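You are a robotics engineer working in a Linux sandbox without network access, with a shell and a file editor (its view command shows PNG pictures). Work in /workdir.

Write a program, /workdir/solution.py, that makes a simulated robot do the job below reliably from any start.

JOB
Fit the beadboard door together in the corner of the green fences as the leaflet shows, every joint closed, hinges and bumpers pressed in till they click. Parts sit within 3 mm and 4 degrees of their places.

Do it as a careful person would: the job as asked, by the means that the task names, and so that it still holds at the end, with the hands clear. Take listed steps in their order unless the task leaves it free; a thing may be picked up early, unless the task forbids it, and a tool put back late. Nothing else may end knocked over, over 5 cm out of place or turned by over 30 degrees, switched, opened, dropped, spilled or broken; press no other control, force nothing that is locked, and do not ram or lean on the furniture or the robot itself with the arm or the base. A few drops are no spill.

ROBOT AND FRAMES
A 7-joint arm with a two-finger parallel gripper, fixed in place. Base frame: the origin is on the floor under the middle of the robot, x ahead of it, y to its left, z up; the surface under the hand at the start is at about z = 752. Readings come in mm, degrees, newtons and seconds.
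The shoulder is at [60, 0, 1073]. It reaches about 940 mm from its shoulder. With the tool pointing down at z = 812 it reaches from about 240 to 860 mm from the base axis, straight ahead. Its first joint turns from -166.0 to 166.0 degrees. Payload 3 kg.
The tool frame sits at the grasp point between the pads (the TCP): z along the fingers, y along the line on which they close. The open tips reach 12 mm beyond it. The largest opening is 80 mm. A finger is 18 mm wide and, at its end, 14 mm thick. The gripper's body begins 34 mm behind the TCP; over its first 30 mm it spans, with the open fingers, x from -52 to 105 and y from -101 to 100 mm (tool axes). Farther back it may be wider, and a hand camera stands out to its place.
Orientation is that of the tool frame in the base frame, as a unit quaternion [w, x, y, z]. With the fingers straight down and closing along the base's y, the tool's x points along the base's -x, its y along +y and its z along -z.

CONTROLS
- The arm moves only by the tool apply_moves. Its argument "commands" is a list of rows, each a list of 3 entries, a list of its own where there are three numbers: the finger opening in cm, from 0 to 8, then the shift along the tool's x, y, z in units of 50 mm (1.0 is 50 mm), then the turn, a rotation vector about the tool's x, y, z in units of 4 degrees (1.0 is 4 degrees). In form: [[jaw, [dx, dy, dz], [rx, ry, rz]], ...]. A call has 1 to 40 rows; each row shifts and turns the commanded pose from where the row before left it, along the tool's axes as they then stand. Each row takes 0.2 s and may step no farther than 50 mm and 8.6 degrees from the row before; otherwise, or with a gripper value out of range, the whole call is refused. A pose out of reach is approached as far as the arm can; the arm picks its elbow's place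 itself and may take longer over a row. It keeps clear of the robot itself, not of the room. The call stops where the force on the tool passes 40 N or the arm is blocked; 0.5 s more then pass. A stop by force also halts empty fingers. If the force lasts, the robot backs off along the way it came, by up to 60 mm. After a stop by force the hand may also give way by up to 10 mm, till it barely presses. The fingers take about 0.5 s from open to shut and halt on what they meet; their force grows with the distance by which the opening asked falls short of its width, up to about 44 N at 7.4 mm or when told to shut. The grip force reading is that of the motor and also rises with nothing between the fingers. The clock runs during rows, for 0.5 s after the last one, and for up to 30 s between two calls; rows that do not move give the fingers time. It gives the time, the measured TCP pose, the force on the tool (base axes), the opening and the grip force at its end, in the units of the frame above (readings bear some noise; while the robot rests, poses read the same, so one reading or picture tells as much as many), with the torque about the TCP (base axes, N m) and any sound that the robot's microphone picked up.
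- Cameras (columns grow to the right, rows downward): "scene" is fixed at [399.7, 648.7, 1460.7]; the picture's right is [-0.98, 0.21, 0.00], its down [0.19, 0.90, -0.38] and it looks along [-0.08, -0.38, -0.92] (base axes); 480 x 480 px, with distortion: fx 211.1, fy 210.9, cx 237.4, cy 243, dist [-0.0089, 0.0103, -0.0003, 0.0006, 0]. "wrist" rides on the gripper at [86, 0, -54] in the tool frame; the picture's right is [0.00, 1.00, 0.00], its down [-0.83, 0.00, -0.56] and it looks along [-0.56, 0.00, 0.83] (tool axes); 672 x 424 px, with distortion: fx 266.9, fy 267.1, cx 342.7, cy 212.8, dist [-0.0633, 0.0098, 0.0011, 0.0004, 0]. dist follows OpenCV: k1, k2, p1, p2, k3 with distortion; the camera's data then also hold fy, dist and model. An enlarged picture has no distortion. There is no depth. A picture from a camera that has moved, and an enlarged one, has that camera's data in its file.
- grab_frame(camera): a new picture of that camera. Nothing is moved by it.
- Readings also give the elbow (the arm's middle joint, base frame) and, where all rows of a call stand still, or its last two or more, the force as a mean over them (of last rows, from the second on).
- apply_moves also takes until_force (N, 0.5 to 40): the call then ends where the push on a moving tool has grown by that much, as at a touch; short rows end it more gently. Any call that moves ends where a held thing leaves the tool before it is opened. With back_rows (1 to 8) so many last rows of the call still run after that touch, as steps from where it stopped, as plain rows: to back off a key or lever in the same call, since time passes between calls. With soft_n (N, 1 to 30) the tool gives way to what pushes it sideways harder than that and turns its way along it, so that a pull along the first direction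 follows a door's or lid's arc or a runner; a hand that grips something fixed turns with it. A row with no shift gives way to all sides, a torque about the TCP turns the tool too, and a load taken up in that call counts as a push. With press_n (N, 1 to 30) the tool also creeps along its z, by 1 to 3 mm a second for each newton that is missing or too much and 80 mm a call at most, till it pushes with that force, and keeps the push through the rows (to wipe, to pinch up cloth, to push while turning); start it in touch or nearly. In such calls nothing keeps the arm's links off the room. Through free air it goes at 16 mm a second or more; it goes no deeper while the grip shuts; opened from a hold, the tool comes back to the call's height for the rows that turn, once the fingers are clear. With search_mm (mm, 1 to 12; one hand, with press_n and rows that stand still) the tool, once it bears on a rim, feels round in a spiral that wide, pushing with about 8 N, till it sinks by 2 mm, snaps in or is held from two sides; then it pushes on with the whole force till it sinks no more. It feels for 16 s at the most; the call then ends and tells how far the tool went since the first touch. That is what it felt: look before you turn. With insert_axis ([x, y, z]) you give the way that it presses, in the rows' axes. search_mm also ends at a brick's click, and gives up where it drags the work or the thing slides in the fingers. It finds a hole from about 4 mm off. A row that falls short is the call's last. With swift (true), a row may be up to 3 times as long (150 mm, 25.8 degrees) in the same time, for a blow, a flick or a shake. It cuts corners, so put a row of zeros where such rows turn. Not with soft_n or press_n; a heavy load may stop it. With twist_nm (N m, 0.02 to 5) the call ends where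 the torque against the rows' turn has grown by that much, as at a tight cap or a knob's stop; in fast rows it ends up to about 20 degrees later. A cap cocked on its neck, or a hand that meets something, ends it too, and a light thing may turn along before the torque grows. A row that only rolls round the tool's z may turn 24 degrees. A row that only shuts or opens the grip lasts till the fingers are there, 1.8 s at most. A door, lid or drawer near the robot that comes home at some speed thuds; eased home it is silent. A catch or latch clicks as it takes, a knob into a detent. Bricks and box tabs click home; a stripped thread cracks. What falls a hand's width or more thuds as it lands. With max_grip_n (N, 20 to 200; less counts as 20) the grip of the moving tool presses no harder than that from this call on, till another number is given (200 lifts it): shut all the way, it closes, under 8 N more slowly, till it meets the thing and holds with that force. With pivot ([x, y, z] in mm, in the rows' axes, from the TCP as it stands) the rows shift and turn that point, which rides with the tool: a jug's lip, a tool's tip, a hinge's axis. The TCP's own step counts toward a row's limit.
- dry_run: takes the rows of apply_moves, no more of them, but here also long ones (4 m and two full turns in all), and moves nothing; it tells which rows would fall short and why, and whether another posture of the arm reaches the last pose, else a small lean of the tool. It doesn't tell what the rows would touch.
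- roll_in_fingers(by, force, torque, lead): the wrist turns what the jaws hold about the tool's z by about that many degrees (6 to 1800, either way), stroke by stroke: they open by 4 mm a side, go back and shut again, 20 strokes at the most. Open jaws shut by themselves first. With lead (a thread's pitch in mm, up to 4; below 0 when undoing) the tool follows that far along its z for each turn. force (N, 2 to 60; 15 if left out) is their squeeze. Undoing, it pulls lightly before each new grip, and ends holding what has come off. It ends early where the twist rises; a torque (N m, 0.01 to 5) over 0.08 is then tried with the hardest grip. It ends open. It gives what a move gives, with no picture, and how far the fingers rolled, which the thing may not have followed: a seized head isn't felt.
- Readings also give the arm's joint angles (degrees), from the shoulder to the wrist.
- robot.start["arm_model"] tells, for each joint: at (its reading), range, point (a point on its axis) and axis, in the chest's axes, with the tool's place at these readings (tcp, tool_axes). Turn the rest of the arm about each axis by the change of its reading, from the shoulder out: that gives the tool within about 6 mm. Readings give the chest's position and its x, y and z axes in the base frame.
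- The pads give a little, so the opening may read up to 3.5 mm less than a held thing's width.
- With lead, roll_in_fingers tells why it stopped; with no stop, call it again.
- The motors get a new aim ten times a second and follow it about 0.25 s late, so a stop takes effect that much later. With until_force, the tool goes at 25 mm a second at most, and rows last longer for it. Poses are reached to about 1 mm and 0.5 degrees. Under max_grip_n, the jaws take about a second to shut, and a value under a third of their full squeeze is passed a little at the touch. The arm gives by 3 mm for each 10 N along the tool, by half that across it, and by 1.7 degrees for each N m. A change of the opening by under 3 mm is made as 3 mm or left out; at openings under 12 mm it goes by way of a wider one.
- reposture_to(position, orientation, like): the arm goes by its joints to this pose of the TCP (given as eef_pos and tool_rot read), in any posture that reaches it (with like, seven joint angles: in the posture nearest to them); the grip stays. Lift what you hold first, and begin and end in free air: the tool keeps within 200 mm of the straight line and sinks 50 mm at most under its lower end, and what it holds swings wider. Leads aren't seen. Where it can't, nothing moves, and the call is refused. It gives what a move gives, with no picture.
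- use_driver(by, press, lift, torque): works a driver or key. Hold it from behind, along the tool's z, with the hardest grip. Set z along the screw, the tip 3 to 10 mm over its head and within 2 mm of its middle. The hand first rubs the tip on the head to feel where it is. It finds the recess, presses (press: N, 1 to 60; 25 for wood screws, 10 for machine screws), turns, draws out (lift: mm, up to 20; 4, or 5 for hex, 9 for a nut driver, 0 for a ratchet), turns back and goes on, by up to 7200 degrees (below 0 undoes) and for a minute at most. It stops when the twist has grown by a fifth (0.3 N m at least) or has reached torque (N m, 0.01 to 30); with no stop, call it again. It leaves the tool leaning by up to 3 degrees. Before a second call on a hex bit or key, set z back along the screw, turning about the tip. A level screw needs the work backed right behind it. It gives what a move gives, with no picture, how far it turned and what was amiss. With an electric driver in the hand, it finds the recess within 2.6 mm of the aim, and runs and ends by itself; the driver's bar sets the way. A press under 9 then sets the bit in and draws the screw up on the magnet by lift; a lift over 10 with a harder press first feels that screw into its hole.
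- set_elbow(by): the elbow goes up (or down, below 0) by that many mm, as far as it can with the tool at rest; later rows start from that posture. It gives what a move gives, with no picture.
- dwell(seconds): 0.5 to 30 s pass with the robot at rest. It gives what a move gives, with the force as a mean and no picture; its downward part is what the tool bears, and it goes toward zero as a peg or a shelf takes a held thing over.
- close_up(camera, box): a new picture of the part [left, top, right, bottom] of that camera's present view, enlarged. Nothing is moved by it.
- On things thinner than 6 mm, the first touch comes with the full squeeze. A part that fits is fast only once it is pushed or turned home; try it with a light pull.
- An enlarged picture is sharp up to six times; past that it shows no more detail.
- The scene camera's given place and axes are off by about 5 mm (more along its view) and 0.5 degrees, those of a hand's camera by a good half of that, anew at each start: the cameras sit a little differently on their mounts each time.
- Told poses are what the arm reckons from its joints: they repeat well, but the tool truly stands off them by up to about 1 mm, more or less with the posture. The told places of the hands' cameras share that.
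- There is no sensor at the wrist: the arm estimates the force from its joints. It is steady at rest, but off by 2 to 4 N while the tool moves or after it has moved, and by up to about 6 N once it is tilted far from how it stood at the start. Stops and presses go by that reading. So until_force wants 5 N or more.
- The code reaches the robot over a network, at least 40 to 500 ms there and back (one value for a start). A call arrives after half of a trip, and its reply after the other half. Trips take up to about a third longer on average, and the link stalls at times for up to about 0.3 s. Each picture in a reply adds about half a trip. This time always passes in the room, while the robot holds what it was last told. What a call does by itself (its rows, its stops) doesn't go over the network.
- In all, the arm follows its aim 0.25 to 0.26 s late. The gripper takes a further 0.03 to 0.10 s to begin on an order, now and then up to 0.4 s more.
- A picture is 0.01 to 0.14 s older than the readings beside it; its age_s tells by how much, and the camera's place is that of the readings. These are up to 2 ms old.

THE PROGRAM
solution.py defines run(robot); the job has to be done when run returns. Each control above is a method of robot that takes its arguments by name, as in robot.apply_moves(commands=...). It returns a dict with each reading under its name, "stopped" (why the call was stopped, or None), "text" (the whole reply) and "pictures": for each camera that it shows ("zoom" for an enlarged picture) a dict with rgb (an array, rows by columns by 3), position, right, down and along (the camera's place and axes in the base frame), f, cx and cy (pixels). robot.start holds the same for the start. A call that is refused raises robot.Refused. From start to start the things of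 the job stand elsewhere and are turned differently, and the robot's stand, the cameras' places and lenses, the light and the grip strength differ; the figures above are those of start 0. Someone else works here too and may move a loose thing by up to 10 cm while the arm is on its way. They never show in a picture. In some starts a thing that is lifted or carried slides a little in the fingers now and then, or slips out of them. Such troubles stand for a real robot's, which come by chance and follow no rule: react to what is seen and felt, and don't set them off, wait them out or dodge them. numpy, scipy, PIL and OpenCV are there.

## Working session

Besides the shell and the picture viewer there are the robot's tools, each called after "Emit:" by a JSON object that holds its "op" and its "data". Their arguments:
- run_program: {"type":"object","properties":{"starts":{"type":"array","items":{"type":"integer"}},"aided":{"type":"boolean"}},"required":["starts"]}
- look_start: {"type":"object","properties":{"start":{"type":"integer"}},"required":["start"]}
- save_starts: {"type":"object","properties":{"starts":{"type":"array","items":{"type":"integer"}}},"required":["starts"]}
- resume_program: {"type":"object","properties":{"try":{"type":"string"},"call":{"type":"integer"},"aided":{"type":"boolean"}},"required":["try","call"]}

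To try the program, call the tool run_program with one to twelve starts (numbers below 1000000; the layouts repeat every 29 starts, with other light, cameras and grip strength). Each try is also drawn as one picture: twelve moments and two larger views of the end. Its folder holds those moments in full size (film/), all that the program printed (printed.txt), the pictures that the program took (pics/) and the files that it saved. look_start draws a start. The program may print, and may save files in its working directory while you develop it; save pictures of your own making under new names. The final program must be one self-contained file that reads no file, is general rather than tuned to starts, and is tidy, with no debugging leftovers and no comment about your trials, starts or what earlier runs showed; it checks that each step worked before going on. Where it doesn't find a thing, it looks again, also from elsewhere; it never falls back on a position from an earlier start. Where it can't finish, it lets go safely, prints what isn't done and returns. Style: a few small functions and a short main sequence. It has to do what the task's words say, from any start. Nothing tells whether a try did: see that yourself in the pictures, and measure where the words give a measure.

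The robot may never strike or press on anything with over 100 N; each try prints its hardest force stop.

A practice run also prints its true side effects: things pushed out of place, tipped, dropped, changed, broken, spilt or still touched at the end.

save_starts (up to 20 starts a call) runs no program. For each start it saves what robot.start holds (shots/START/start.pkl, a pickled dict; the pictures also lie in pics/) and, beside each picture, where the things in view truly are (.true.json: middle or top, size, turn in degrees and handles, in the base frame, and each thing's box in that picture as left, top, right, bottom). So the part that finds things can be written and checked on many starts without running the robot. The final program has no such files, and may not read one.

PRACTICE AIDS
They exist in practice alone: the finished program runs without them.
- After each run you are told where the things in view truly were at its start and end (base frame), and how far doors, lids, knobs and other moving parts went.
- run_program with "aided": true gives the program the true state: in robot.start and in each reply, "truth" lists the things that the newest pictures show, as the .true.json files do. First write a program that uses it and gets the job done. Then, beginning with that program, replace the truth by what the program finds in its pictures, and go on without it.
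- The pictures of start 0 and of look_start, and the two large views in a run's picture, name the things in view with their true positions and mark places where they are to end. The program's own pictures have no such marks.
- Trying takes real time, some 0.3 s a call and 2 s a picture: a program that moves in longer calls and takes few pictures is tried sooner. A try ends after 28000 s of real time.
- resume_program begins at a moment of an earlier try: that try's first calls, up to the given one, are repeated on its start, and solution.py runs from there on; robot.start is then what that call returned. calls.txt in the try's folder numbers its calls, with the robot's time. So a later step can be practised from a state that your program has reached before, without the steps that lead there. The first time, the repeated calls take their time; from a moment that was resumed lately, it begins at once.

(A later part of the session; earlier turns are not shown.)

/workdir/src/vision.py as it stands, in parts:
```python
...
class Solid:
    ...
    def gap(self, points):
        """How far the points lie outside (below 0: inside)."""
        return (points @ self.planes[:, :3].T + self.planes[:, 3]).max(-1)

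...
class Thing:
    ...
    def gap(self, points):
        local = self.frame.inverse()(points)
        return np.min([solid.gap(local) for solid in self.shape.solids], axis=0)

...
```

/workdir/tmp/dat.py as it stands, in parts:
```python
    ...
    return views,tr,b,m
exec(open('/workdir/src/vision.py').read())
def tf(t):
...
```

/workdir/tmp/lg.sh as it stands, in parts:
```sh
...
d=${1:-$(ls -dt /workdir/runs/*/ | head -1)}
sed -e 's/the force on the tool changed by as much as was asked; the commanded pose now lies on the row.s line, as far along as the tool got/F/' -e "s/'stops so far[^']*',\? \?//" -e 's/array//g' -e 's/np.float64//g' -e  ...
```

```bash
cd /workdir && python3 - <<'E'
s=open('src/vision.py').read()
s=s.replace("return np.min([solid.gap(local) for solid in self.shape.solids], axis=0)","return np.min([np.full(local.shape[:-1], 1e3)] + [solid.gap(local) for solid in self.shape.solids], axis=0)")
open('src/vision.py','w').write(s)
E
export OMP_NUM_THREADS=1 OPENBLAS_NUM_THREADS=1; python3 tmp/t4.py 1 3 6 8 > tmp/o1.txt 2>&1 & python3 tmp/t4.py 21 24 27 > tmp/o2.txt 2>&1; wait; cat tmp/o1.txt tmp/o2.txt | sed 's/np.float64//g' | cut -c1-700
```

```text
1 leaflet [((0.99), [-0.0, 4.0, 0.0], (-0.1)), ((0.78), [-45.0, -5.0, 0.0], (-0.0)), ((0.77), [54.0, 15.0, 0.0], (-0.1)), ((0.76), [103.0, 24.0, 0.0], (-0.2)), ((0.75), [95.0, 22.0, 0.0], (-0.2)), ((0.68), [-108.0, -17.0, 0.0], (-0.1)), ((0.68), [-108.0, -17.0, 0.0], (-0.1)), ((0.63), [139.0, 31.0, 0.0], (-0.3)), ((0.62), [-135.0, -22.0, 0.0], (0.0)), ((0.61), [-162.0, -28.0, 0.0], (0.2)), ((0.56), [-172.0, 15.0, 0.0], (-6.3)), ((0.52), [-171.0, -3.0, 0.0], (-10.6)), ((0.48), [181.0, 38.0, 0.0], (-0.6)), ((0.46), [81.0, 134.0, 0.0], (5.1)), ((0.3), [86.0, 57.0, 0.0], (-12.6))] 0
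   hie 0.99(1.2,-0) cle 0.98(1.1,-0) ral 0.96(1.1,-1) ral 0.97(0.3,0) slt 0.95(1.9,0) slt 0.93(0.6,-0) slt 0.93(1.0,0) slt 0.98(1.1,0) hie 0.84(1.0,0) hie 0.81(0.8,1) bur 0.84(5.7,89) bur 0.93(3.2,3) hor 0.86(2.9,0)
   false [('bumper', (0.81), [680.0, -69.0]), ('holder', (0.72), [800.0, -42.0]), ('slat', (0.7), [286.0, 176.0]), ('slat', (0.68), [343.0, 240.0]), ('bumper', (0.67), [784.0, -145.0]), ('bumper', (0.67), [108.0, -339.0]), ('bumper', (0.66), [-482.0, 58.0]), ('bumper', (0.65), [785.0, -241.0]), ('slat', (0.64), [35.0, 127.0]), ('bumper', (0.62), [85.0, -339.0]), ('bumper', (0.61), [-241.0, 254.0]), ('slat', (0.61), [166.0, 152.0]), ('holder', (0.61), [800.0, 127.0]), ('bumper', (0.6), [-484.0, 276.0]), ('bumper', (0.59), [-26.0, -338.0]), ('holder', (0.59), [347.0, -72.0]), ('holder', (0.59), [455.0, -138.0]), ('bumper', (0.58), [-481.0, 34.0]), ('holder', (0.58), [40.0, -315.0]), ('bumper',
3 leaflet [((0.98), [0.0, 3.0, 0.0], (0.1)), ((0.82), [-34.0, 5.0, 0.0], (0.1)), ((0.78), [40.0, 1.0, 0.0], (0.1)), ((0.78), [46.0, 1.0, 0.0], (0.1)), ((0.74), [55.0, 0.0, 0.0], (0.1)), ((0.68), [97.0, -2.0, 0.0], (0.2)), ((0.68), [-94.0, 8.0, 0.0], (0.1)), ((0.64), [86.0, 143.0, 0.0], (0.1)), ((0.59), [142.0, -4.0, 0.0], (0.1)), ((0.59), [-137.0, 10.0, 0.0], (0.1)), ((0.52), [-143.0, 172.0, 0.0], (-15.8)), ((0.51), [-138.0, 28.0, 0.0], (-5.7)), ((0.48), [-172.0, 11.0, 0.0], (0.1)), ((0.48), [151.0, 115.0, 0.0], (27.8)), ((0.46), [-162.0, 31.0, 0.0], (-5.9))] 0
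   hie 1.00(0.3,0) cle 0.98(0.8,-0) ral 0.95(1.3,-1) ral 0.91(1.7,-0) slt 0.96(0.7,-1) slt 0.91(0.8,-0) slt 0.94(0.7,-0) slt 0.95(0.3,-0) hie 0.79(0.7,-0) hie 0.89(0.7,-0) bur 0.87(0.6,2) bur 0.96(1.1,-1) MISS holder [ 629. -243.    0.]
   false [('bumper', (0.75), [611.0, -91.0]), ('bumper', (0.74), [783.0, -144.0]), ('bumper', (0.74), [505.0, 9.0]), ('slat', (0.7), [315.0, 102.0]), ('slat', (0.7), [52.0, 114.0]), ('bumper', (0.69), [639.0, -195.0]), ('bumper', (0.67), [484.0, -14.0]), ('holder', (0.66), [800.0, 107.0]), ('holder', (0.66), [-128.0, -159.0]), ('bumper', (0.66), [-482.0, 56.0]), ('holder', (0.64), [800.0, 10.0]), ('bumper', (0.63), [451.0, -123.0]), ('bumper', (0.63), [-482.0, 272.0]), ('bumper', (0.62), [-483.0, 223.0]), ('holder', (0.62), [9.0, -314.0]), ('holder', (0.62), [424.0, -165.0]), ('bumper', (0.61), [-482.0, 255.0]), ('bumper', (0.6), [-30.0, -276.0]), ('slat', (0.6), [801.0, 278.0]), ('bumper', 
6 leaflet [((0.99), [-1.0, 4.0, 0.0], (0.2)), ((0.99), [2.0, 4.0, 0.0], (0.2)), ((0.82), [-36.0, 3.0, 0.0], (0.2)), ((0.79), [-46.0, 2.0, 0.0], (0.2)), ((0.78), [-113.0, -0.0, 0.0], (0.3)), ((0.77), [36.0, 5.0, 0.0], (0.1)), ((0.76), [-96.0, 0.0, 0.0], (0.3)), ((0.69), [87.0, 7.0, 0.0], (0.1)), ((0.56), [23.0, 25.0, 0.0], (-8.3)), ((0.54), [13.0, 47.0, 0.0], (-15.5)), ((0.4), [196.0, 30.0, 0.0], (5.5)), ((0.39), [216.0, 31.0, 0.0], (6.1)), ((0.39), [192.0, 11.0, 0.0], (0.1)), ((0.37), [229.0, 32.0, 0.0], (6.2))] 0
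   hie 1.00(1.1,-0) cle 1.00(0.7,-0) ral 0.98(0.9,-1) ral 0.92(1.7,0) slt 0.92(1.4,0) slt 0.92(1.2,-0) slt 0.95(0.6,0) slt 0.97(0.5,-0) hie 0.84(1.1,0) hie 0.69(4.1,6) bur 0.91(2.9,1) bur 0.85(2.3,-1) hor 0.94(0.7,0)
   false [('bumper', (0.79), [635.0, 27.0]), ('bumper', (0.72), [784.0, -242.0]), ('slat', (0.69), [183.0, 181.0]), ('bumper', (0.68), [-480.0, 261.0]), ('holder', (0.68), [800.0, -42.0]), ('bumper', (0.68), [-483.0, 53.0]), ('bumper', (0.66), [-29.0, -338.0]), ('bumper', (0.66), [-484.0, 223.0]), ('holder', (0.66), [800.0, 107.0]), ('bumper', (0.63), [107.0, -341.0]), ('slat', (0.63), [5.0, 175.0]), ('bumper', (0.61), [-484.0, -198.0]), ('bumper', (0.61), [-481.0, 19.0]), ('holder', (0.6), [-14.0, -152.0]), ('bumper', (0.58), [-484.0, 242.0]), ('bumper', (0.57), [-482.0, 205.0]), ('bumper', (0.57), [637.0, -196.0]), ('bumper', (0.57), [-279.0, -253.0]), ('holder', (0.56), [288.0, -313.0]), 
8 leaflet [((0.99), [2.0, 1.0, 0.0], (-0.8)), ((0.99), [2.0, 1.0, 0.0], (-0.8)), ((0.81), [-35.0, -3.0, 0.0], (-0.8)), ((0.79), [39.0, 5.0, 0.0], (-0.7)), ((0.71), [-93.0, -9.0, 0.0], (-0.8)), ((0.7), [106.0, 11.0, 0.0], (-0.8)), ((0.68), [92.0, 10.0, 0.0], (-0.7)), ((0.65), [-142.0, -14.0, 0.0], (-0.7)), ((0.63), [-167.0, -17.0, 0.0], (-0.7)), ((0.57), [-185.0, -21.0, 0.0], (0.3)), ((0.53), [-255.0, -23.0, 0.0], (-2.3)), ((0.52), [-210.0, -26.0, 0.0], (1.2)), ((0.49), [45.0, 20.0, 0.0], (-6.6)), ((0.43), [-301.0, -36.0, 0.0], (1.0)), ((0.43), [-305.0, -49.0, 0.0], (5.8))] 0
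   hie 1.00(1.0,-1) cle 0.99(1.4,-1) ral 0.95(1.8,-0) ral 0.96(1.1,-1) slt 0.90(2.6,-1) slt 0.92(1.5,-1) slt 0.96(1.5,-0) slt 0.93(0.3,-0) hie 0.87(2.5,0) hie 0.79(2.3,1) bur 0.94(2.6,0) bur 0.94(3.6,-1) hor 0.95(2.0,-0)
   false [('holder', (0.7), [438.0, -190.0]), ('holder', (0.67), [-20.0, -174.0]), ('bumper', (0.67), [-484.0, 240.0]), ('holder', (0.66), [799.0, -41.0]), ('holder', (0.66), [-20.0, -83.0]), ('holder', (0.65), [-119.0, -172.0]), ('bumper', (0.65), [-483.0, 147.0]), ('bumper', (0.63), [-484.0, 209.0]), ('bumper', (0.63), [-484.0, 256.0]), ('holder', (0.62), [346.0, -17.0]), ('holder', (0.62), [799.0, 130.0]), ('slat', (0.62), [111.0, 185.0]), ('holder', (0.61), [241.0, -315.0]), ('holder', (0.6), [-3.0, -316.0]), ('bumper', (0.6), [87.0, -339.0]), ('bumper', (0.6), [-483.0, 26.0]), ('bumper', (0.59), [-483.0, 47.0]), ('bumper', (0.59), [-45.0, -341.0]), ('bumper', (0.59), [785.0, -238.0]), (
21 leaflet [((0.98), [-1.0, 6.0, 0.0], (0.3)), ((0.81), [-34.0, 2.0, 0.0], (0.4)), ((0.78), [37.0, 11.0, 0.0], (0.3)), ((0.74), [-55.0, -1.0, 0.0], (0.4)), ((0.69), [104.0, 20.0, 0.0], (0.2)), ((0.69), [-93.0, -5.0, 0.0], (0.4)), ((0.6), [-137.0, -11.0, 0.0], (0.4)), ((0.6), [-116.0, 9.0, 0.0], (-8.0)), ((0.59), [126.0, 22.0, 0.0], (0.3)), ((0.54), [-169.0, -15.0, 0.0], (0.5)), ((0.54), [38.0, 30.0, 0.0], (-7.7)), ((0.36), [143.0, 122.0, 0.0], (17.8)), ((0.36), [134.0, 65.0, 0.0], (13.6)), ((0.33), [155.0, 69.0, 0.0], (15.7))] 0
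   hie 0.99(1.9,-0) cle 0.98(2.1,-1) ral 0.96(3.2,0) ral 0.93(1.6,0) slt 0.95(2.2,-0) slt 0.94(1.9,-0) slt 0.94(1.9,-0) slt 0.97(1.5,0) hie 0.88(1.2,0) hie 0.80(1.4,0) bur 0.97(2.0,-0) bur 0.89(4.3,3) hor 0.84(2.1,-0)
   false [('slat', (0.76), [238.0, 185.0]), ('holder', (0.73), [801.0, -44.0]), ('bumper', (0.7), [-239.0, 259.0]), ('bumper', (0.67), [-481.0, 257.0]), ('slat', (0.66), [35.0, 159.0]), ('bumper', (0.65), [107.0, -338.0]), ('holder', (0.64), [801.0, 105.0]), ('bumper', (0.62), [-481.0, 62.0]), ('holder', (0.62), [281.0, -315.0]), ('holder', (0.59), [3.0, -315.0]), ('holder', (0.58), [729.0, -50.0]), ('bumper', (0.57), [-482.0, 274.0]), ('holder', (0.57), [-13.0, -108.0]), ('bumper', (0.57), [-482.0, 22.0]), ('bumper', (0.56), [-483.0, 205.0]), ('bumper', (0.56), [-481.0, 35.0]), ('bumper', (0.55), [784.0, -241.0]), ('holder', (0.53), [-45.0, -40.0]), ('holder', (0.53), [-132.0, -184.0]), ('b
24 leaflet [((0.99), [-0.0, 2.0, 0.0], (-0.4)), ((0.81), [-37.0, -3.0, 0.0], (-0.3)), ((0.77), [44.0, 7.0, 0.0], (-0.3)), ((0.77), [45.0, 7.0, 0.0], (-0.3)), ((0.69), [103.0, 14.0, 0.0], (-0.2)), ((0.69), [-111.0, -11.0, 0.0], (-0.4)), ((0.68), [88.0, 13.0, 0.0], (-0.2)), ((0.57), [-144.0, -15.0, 0.0], (-0.4)), ((0.57), [-144.0, -15.0, 0.0], (-0.4)), ((0.57), [140.0, 19.0, 0.0], (-0.3)), ((0.51), [-169.0, -18.0, 0.0], (-0.4)), ((0.51), [157.0, 21.0, 0.0], (-0.3)), ((0.38), [-180.0, 86.0, 0.0], (-15.4)), ((0.38), [-228.0, -23.0, 0.0], (-1.8)), ((0.33), [-229.0, -41.0, 0.0], (5.3))] 0
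   hie 1.00(1.3,0) cle 0.99(0.9,-0) ral 0.96(1.7,-0) ral 0.94(1.4,-0) slt 0.95(1.4,0) slt 0.94(1.6,-0) slt 0.97(1.0,-0) slt 0.95(1.0,0) hie 0.81(1.5,-0) hie 0.82(0.9,0) bur 0.93(2.9,-3) bur 0.86(2.4,2) hor 0.85(2.8,-0)
   false [('holder', (0.71), [800.0, -42.0]), ('bumper', (0.68), [640.0, -195.0]), ('bumper', (0.65), [784.0, -144.0]), ('holder', (0.64), [799.0, 106.0]), ('bumper', (0.63), [785.0, -241.0]), ('holder', (0.62), [347.0, -117.0]), ('slat', (0.62), [222.0, 186.0]), ('slat', (0.61), [74.0, 168.0]), ('bumper', (0.6), [-484.0, 149.0]), ('slat', (0.59), [392.0, 255.0]), ('slat', (0.59), [800.0, 279.0]), ('holder', (0.59), [521.0, -132.0]), ('bumper', (0.58), [-480.0, 232.0]), ('bumper', (0.57), [612.0, -194.0]), ('bumper', (0.57), [-483.0, -269.0]), ('bumper', (0.56), [-30.0, -277.0]), ('bumper', (0.55), [-233.0, -340.0]), ('holder', (0.55), [-13.0, -153.0]), ('bumper', (0.54), [-264.0, -338.0]), 
27 leaflet [((0.98), [-0.0, 5.0, 0.0], (0.5)), ((0.81), [-35.0, 6.0, 0.0], (0.7)), ((0.81), [-35.0, 6.0, 0.0], (0.6)), ((0.8), [45.0, 3.0, 0.0], (0.4)), ((0.7), [104.0, 0.0, 0.0], (0.1)), ((0.69), [-110.0, 10.0, 0.0], (1.0)), ((0.69), [-94.0, 9.0, 0.0], (0.9)), ((0.59), [-137.0, 11.0, 0.0], (1.1)), ((0.55), [-166.0, 11.0, 0.0], (1.4)), ((0.53), [1.0, 53.0, 0.0], (-17.2)), ((0.47), [-246.0, -97.0, 0.0], (-16.3)), ((0.45), [-275.0, -89.0, 0.0], (-17.5)), ((0.41), [-334.0, -68.0, 0.0], (-18.4)), ((0.4), [-240.0, -5.0, 0.0], (9.8)), ((0.36), [-220.0, 11.0, 0.0], (2.6))] 0
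   hie 0.99(1.4,1) cle 0.99(0.9,-0) ral 0.95(0.7,-1) ral 0.92(0.3,0) slt 0.93(0.9,-0) slt 0.95(1.2,0) slt 0.93(1.0,0) slt 0.94(0.4,1) hie 0.87(0.6,1) hie 0.81(1.3,1) bur 0.86(2.4,3) bur 0.91(2.7,3) hor 0.89(2.4,0)
   false [('bumper', (0.8), [-33.0, -274.0]), ('bumper', (0.78), [472.0, 30.0]), ('slat', (0.72), [146.0, 170.0]), ('slat', (0.71), [413.0, 158.0]), ('holder', (0.66), [800.0, 104.0]), ('holder', (0.64), [429.0, -193.0]), ('holder', (0.64), [800.0, -45.0]), ('slat', (0.63), [283.0, 165.0]), ('bumper', (0.63), [-481.0, 19.0]), ('holder', (0.63), [-20.0, -194.0]), ('bumper', (0.62), [-483.0, -266.0]), ('holder', (0.61), [275.0, -315.0]), ('bumper', (0.59), [-34.0, -253.0]), ('holder', (0.59), [-281.0, 270.0]), ('bumper', (0.58), [-480.0, 124.0]), ('bumper', (0.58), [483.0, 41.0]), ('bumper', (0.57), [-479.0, 32.0]), ('bumper', (0.57), [104.0, -340.0]), ('bumper', (0.57), [-481.0, 215.0]), ('ho
```

```bash
cd /workdir; ls; ls src tmp runs | head -100; wc -l src/*.py tmp/*.py
```

```text
pics
runs
shots
solution.py
src
start0
tmp
runs:
003_start1
004_start0
005_start0
006_start10
007_start0
008_start0
009_start0
009_start6
010_start0
011_start0
012_start0
013_start0
014_start0
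015_start0
016_start0
017_start1
017_start14
017_start21
017_start24
017_start27
017_start3
017_start6
017_start8

src:
core.py
vision.py

tmp:
base.py
cal0.npy
cal0.py
dat.py
dev.py
exp.py
far.py
hm.py
jig0.py
jigs0.json
lay.py
lg.sh
m1.png
m2.png
m3.png
meas.py
mont.py
o1.txt
o2.txt
t1.py
t2.py
t3.py
t4.py
zs.py
  321 src/core.py
  278 src/vision.py
   46 tmp/base.py
   32 tmp/cal0.py
   36 tmp/dat.py
   51 tmp/dev.py
   85 tmp/exp.py
   12 tmp/far.py
   17 tmp/hm.py
   29 tmp/jig0.py
   24 tmp/lay.py
   21 tmp/meas.py
   12 tmp/mont.py
   11 tmp/t1.py
   13 tmp/t2.py
   15 tmp/t3.py
   23 tmp/t4.py
    7 tmp/zs.py
 1033 total
```

```bash
cd /workdir; cat src/core.py
```

```text
import itertools

import cv2
import numpy as np
from scipy import ndimage, optimize
from scipy.spatial import ConvexHull
from scipy.spatial.transform import Rotation

# The bench frame has its origin on the table under the inner corner of the fences. X runs along the
# fence of the first rail, the door lies toward -Y, and Z is up. Lengths are in mm, angles in degrees.
TABLE_GUESS = 740.0
BOARD_Z, STRIP_Z, FENCE_Z, SCREW_Z = 12.0, 18.5, 21.0, 21.7
BOARD = (-24, 324, -290, 24)
FENCES = [(-24, 324, 0, 24), (-24, 0, -290, 0)]
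STRIPS = [(60, 218, -102, -86), (60, 218, -186, -170)]
SCREWS = np.array([(-12, 12), (150.2, 12), (309.6, 12), (-12, -130.4), (-12, -269.9)])
JIG_MIDDLE = np.array([150.0, -133.0, BOARD_Z])
SHOULDER = np.array([60.0, 0.0, 1073.0])
CAMERA_MOUNT = np.array([86.0, 0.0, -54.0])
TIP = 12.4
OPEN = 80.0


class Trouble(Exception):
    """A step that did not work."""


# ---------------------------------------------------------------- geometry

def turn(axis, degrees):
    return Rotation.from_euler(axis, degrees, degrees=True).as_matrix()


def wrap(degrees, period=360.0):
    return (degrees + period / 2) % period - period / 2


def unit(degrees):
    return np.array([np.cos(np.radians(degrees)), np.sin(np.radians(degrees)), 0.0])


def bearing(vector):
    return np.degrees(np.arctan2(vector[1], vector[0]))


def up(height):
    return np.array([0.0, 0.0, height])


class Frame:
    """A rigid placement: axes R at the point p."""

    def __init__(self, p=(0, 0, 0), R=np.eye(3)):
        self.p, self.R = np.array(p, float), np.array(R, float)

    @staticmethod
    def flat(x, y, z, yaw):
        return Frame((x, y, z), turn("z", yaw))

    def __call__(self, points):
        return np.asarray(points, float) @ self.R.T + self.p

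    def __matmul__(self, other):
        return Frame(self(other.p), self.R @ other.R)

    def inverse(self):
        return Frame(-self.p @ self.R, self.R.T)

    def shifted(self, by):
        return Frame(self.p + by, self.R)

    def nudged(self, shift, rotation):
        """Shifted and turned (a rotation vector) about its own origin, in the outer axes."""
        return Frame(self.p + shift, Rotation.from_rotvec(rotation, degrees=True).as_matrix() @ self.R)

    def toward(self, other, share):
        rotation = Rotation.from_matrix(other.R @ self.R.T).as_rotvec(True)
        return self.nudged(share * (other.p - self.p), share * rotation)

    @property
    def yaw(self):
        return bearing(self.R[:, 0])


FLIP = np.diag([-1.0, 1.0, -1.0])


def tool_pose(p, heading, lean=0.0, roll=0.0):
    """The hand camera looks toward the heading; with a lean above 0 the wrist tips that way too."""
    return Frame(p, turn("ZYX", [heading, lean, roll]) @ FLIP)


def tool_angles(pose):
    return Rotation.from_matrix(pose.R @ FLIP).as_euler("ZYX", degrees=True)


def camera_pose(target, heading, distance, lean, slant):
    """A tool pose whose camera sees the target at that distance, the ray slanted from the vertical."""
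    pose = tool_pose((0, 0, 0), heading, lean)
    ray = unit(heading) * np.sin(np.radians(slant)) - up(np.cos(np.radians(slant)))
    return pose.shifted(target - distance * ray - pose(CAMERA_MOUNT))


# ---------------------------------------------------------------- pictures

class View:
    """A picture with its camera placed in the bench frame."""

    def __init__(self, picture, bench=Frame(), mount=Frame(), opening=None):
        self.rgb = picture["rgb"].astype(np.float32)
        self.told = Frame(picture["position"], np.c_[picture["right"], picture["down"], picture["along"]])
        self.focal = np.array([picture["f"], picture.get("fy", picture["f"])])
        self.centre = np.array([picture["cx"], picture["cy"]])
        self.dist = np.array(picture.get("dist", np.zeros(5)))
        self.opening = opening
        self.place(bench, mount)

    def place(self, bench, mount):
        self.camera = bench.inverse() @ self.told @ mount

    def project(self, points):
        local = (np.asarray(points, float) - self.camera.p) @ self.camera.R
        depth = np.maximum(local[..., 2], 1e-3)
        x, y = local[..., 0] / depth, local[..., 1] / depth
        r2 = np.minimum(x * x + y * y, 4.0)
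        k1, k2, p1, p2, k3 = self.dist
        k = 1 + r2 * (k1 + r2 * (k2 + r2 * k3))
        bent = [x * k + 2 * p1 * x * y + p2 * (r2 + 2 * x * x), y * k + p1 * (r2 + 2 * y * y) + 2 * p2 * x * y]
        return np.clip(np.stack(bent, -1) * self.focal + self.centre, -2e4, 2e4)

    def sample(self, image, pixels, outside=0.0):
        pixels = pixels.astype(np.float32)
        return cv2.remap(image, pixels[..., 0], pixels[..., 1], cv2.INTER_LINEAR, borderValue=(outside,) * 4)


class Plan:
    """A level grid on which pictures are laid out as seen from above."""

    def __init__(self, area, pitch):
        self.pitch, self.corner = pitch, np.array([area[0], area[2]], float)
        self.x, self.y = np.meshgrid(np.arange(area[0], area[1], pitch), np.arange(area[2], area[3], pitch))

    def points(self, z):
        return np.stack([self.x, self.y, np.full(self.x.shape, float(z))], -1)

    def draw(self, view, image, z, outside=0.0):
        return view.sample(image, view.project(self.points(z)), outside)

    def place_of(self, column, row):
        return self.corner + np.array([column, row]) * self.pitch


def inside(x, y, boxes):
    return np.any([(x >= a) & (x <= b) & (y >= c) & (y <= d) for a, b, c, d in boxes], axis=0)


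def greenness(rgb):
    return np.clip((rgb[..., 1] - np.maximum(rgb[..., 0], rgb[..., 2])) / (rgb[..., 1] + 8) / 0.15, 0, 1)


# ---------------------------------------------------------------- the arm

class Arm:
    """Moves the tool in the bench frame and keeps track of the commanded pose."""

    def __init__(self, robot):
        self.robot, self.reading = robot, robot.start
        self.bench, self.mount = Frame(), Frame()
        self.aim_in_base, self.jaw = self.pose, OPEN
        self.heard = ""

    @property
    def pose(self):
        w, x, y, z = self.reading["tool_rot"]
        return self.bench.inverse() @ Frame(self.reading["eef_pos"], Rotation.from_quat([x, y, z, w]).as_matrix())

    @property
    def aim(self):
        return self.bench.inverse() @ self.aim_in_base

    @property
    def width(self):
        return self.reading["gripper_width"]

    @property
    def force(self):
        return np.array(self.reading["contact_force"]) @ self.bench.R

    @property
    def shoulder(self):
        return self.bench.inverse()(SHOULDER)

    def outward(self, point):
        return bearing(point - self.shoulder)

    def radius(self, point):
        return np.linalg.norm((point - self.shoulder)[:2])

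    def wrist_state(self, pose):
        """Bearing and radius from the shoulder, height, and the tool's angles within the wrist's range."""
        heading, lean, roll = tool_angles(pose)
        outward = wrap(self.outward(pose.p) + self.bench.yaw) - self.bench.yaw
        return np.array([outward, self.radius(pose.p), pose.p[2], wrap(heading - outward - 45) + 45, lean, roll])

    def between(self, a, b, step, turn_step=8.0):
        """Poses from a to b: on a line if they are close, else round the shoulder and within the wrist's range."""
        start, end = self.wrist_state(a), self.wrist_state(b)
        change, length = end - start, np.linalg.norm(b.p - a.p)
        angle = np.linalg.norm([change[0] + change[3], change[4], change[5]])
        count = int(max(1, np.ceil(length * 1.1 / step), np.ceil(angle * 1.05 / turn_step)))
        poses = []
        for t in np.arange(1, count + 1) / count:
            outward, radius, z, heading, lean, roll = start + t * change
            swing = self.shoulder * (1, 1, 0) + radius * unit(outward) + up(z)
            poses.append(tool_pose(a.p + t * (b.p - a.p) if length < 700 else swing, outward + heading, lean, roll))
        return poses

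    def rows(self, poses):
        steps = [a.inverse() @ b for a, b in zip([self.aim] + poses, poses)]
        return [[self.jaw / 10, (s.p / 50).tolist(), (Rotation.from_matrix(s.R).as_rotvec(True) / 4).tolist()]
                for s in steps]

    def path(self, goals, step, turn_step=8.0):
        return [p for a, b in zip([self.aim] + goals, goals) for p in self.between(a, b, step, turn_step)]

    def can_reach(self, *goals):
        poses = self.path(list(goals), 400, 60)
        return "would fall short" not in self.robot.dry_run(commands=self.rows(poses))

    def move(self, *goals, jaw=None, step=45.0, rest=0, **options):
        """Goes through the goals, and tells why it stopped early, if it did."""
        self.jaw = self.jaw if jaw is None else float(np.clip(jaw, 0, OPEN))
        poses = self.path(list(goals), step)
        poses += [poses[-1] if poses else self.aim] * rest
        for first in range(0, len(poses), 40):
            part = poses[first:first + 40]
            self.reading = self.robot.apply_moves(commands=self.rows(part), **options)
            self.heard += self.reading["text"]
            self.aim_in_base = self.bench @ part[-1]
            if self.reading["stopped"] or np.linalg.norm(self.pose.p - self.aim.p) > 6:
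                self.aim_in_base = self.bench @ self.pose
                return self.reading["stopped"] or "the pose was not reached"
        if np.linalg.norm(self.force) < 4 and not options.get("press_n"):
            self.aim_in_base = self.bench @ self.aim.toward(self.pose, 0.3)
        return None

    def picture(self):
        return View(self.robot.grab_frame(camera="wrist")["pictures"]["wrist"], self.bench, self.mount, self.width)


# ---------------------------------------------------------------- the jig and the camera's mount

def match_jig(view):
    """The score and the rough frame of the best match of the jig's green pattern in a picture."""
    plan = Plan((-500, 1200, -1000, 1000), 6)
    green = plan.draw(view, greenness(view.rgb), TABLE_GUESS + 18)
    offsets = Plan((-240, 241, -240, 241), 6).points(0)
    best = (-1.0, None)
    for yaw in range(-180, 180, 3):
        x, y, _ = np.moveaxis(offsets @ turn("z", yaw) + JIG_MIDDLE, -1, 0)
        painted = inside(x, y, FENCES + STRIPS)
        bare = inside(x, y, [BOARD]) & ~painted
        kernel = (painted / painted.sum() - bare / bare.sum()).astype(np.float32)
        _, score, _, cell = cv2.minMaxLoc(cv2.filter2D(green, -1, kernel, borderType=cv2.BORDER_CONSTANT))
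        if score > best[0]:
            middle = Frame.flat(*plan.place_of(*cell), TABLE_GUESS, yaw)
            best = (score, middle @ Frame(-JIG_MIDDLE * (1, 1, 0)))
    return best


def find_screws(view):
    """(index, pixel) of the fence screws: small spots with green all round."""
    plan = Plan((-80, 380, -340, 80), 0.5)
    rgb = plan.draw(view, view.rgb, SCREW_Z)
    tint = (rgb[..., 1] - (rgb[..., 0] + rgb[..., 2]) / 2) / (rgb.mean(-1) + 10)
    green = greenness(rgb) > 0.8
    if not green.any():
        return []
    _, _, stats, centres = cv2.connectedComponentsWithStats((tint < np.median(tint[green]) / 2).astype(np.uint8))
    found = []
    for (_, _, w, h, area), centre in zip(stats, centres):
        place = plan.place_of(*centre)
        index = np.linalg.norm(SCREWS - place, axis=1).argmin()
        if 80 < area < 350 and max(w, h) < 26 and np.linalg.norm(SCREWS[index] - place) < 40:
            found.append((index, view.project([*place, SCREW_Z])))
    return found


def calibrate(arm, views):
    """Solves the jig's frame and the camera's true place on the hand from the screws in several views."""
    sightings = [(view, find_screws(view)) for view in views]
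    sightings = [(view, seen) for view, seen in sightings if seen]
    if sum(len(seen) for _, seen in sightings) < 14:
        raise Trouble("the fences are not seen well enough")

    def frames(x):
        return arm.bench @ Frame.flat(*x[:4]), Frame().nudged(x[4:7], x[7:])

    def misfit(x):
        errors = [x[4:7] / 20, x[7:] / 2]
        for view, seen in sightings:
            view.place(*frames(x))
            errors += [view.project([*SCREWS[index], SCREW_Z]) - pixel for index, pixel in seen]
        return np.concatenate(errors)

    fit = optimize.least_squares(misfit, np.zeros(10), loss="soft_l1", f_scale=0.4)
    if np.median(np.abs(fit.fun)) > 0.5:
        raise Trouble("the views of the fences do not agree")
    arm.bench, arm.mount = frames(fit.x)
    for view in views:
        view.place(arm.bench, arm.mount)
    return fit


def look_at_jig(arm):
    views = []
    for heading, distance, lean, slant in ((-80, 320, 20, 4), (0, 400, 25, 2), (0, 300, -5, 24), (90, 330, 25, 0),
                                           (180, 330, 10, 12), (180, 300, 38, -14)):
        arm.move(camera_pose(JIG_MIDDLE, arm.outward(JIG_MIDDLE) + heading, distance, lean, slant), jaw=OPEN, rest=2)
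        views.append(arm.picture())
    return views
```

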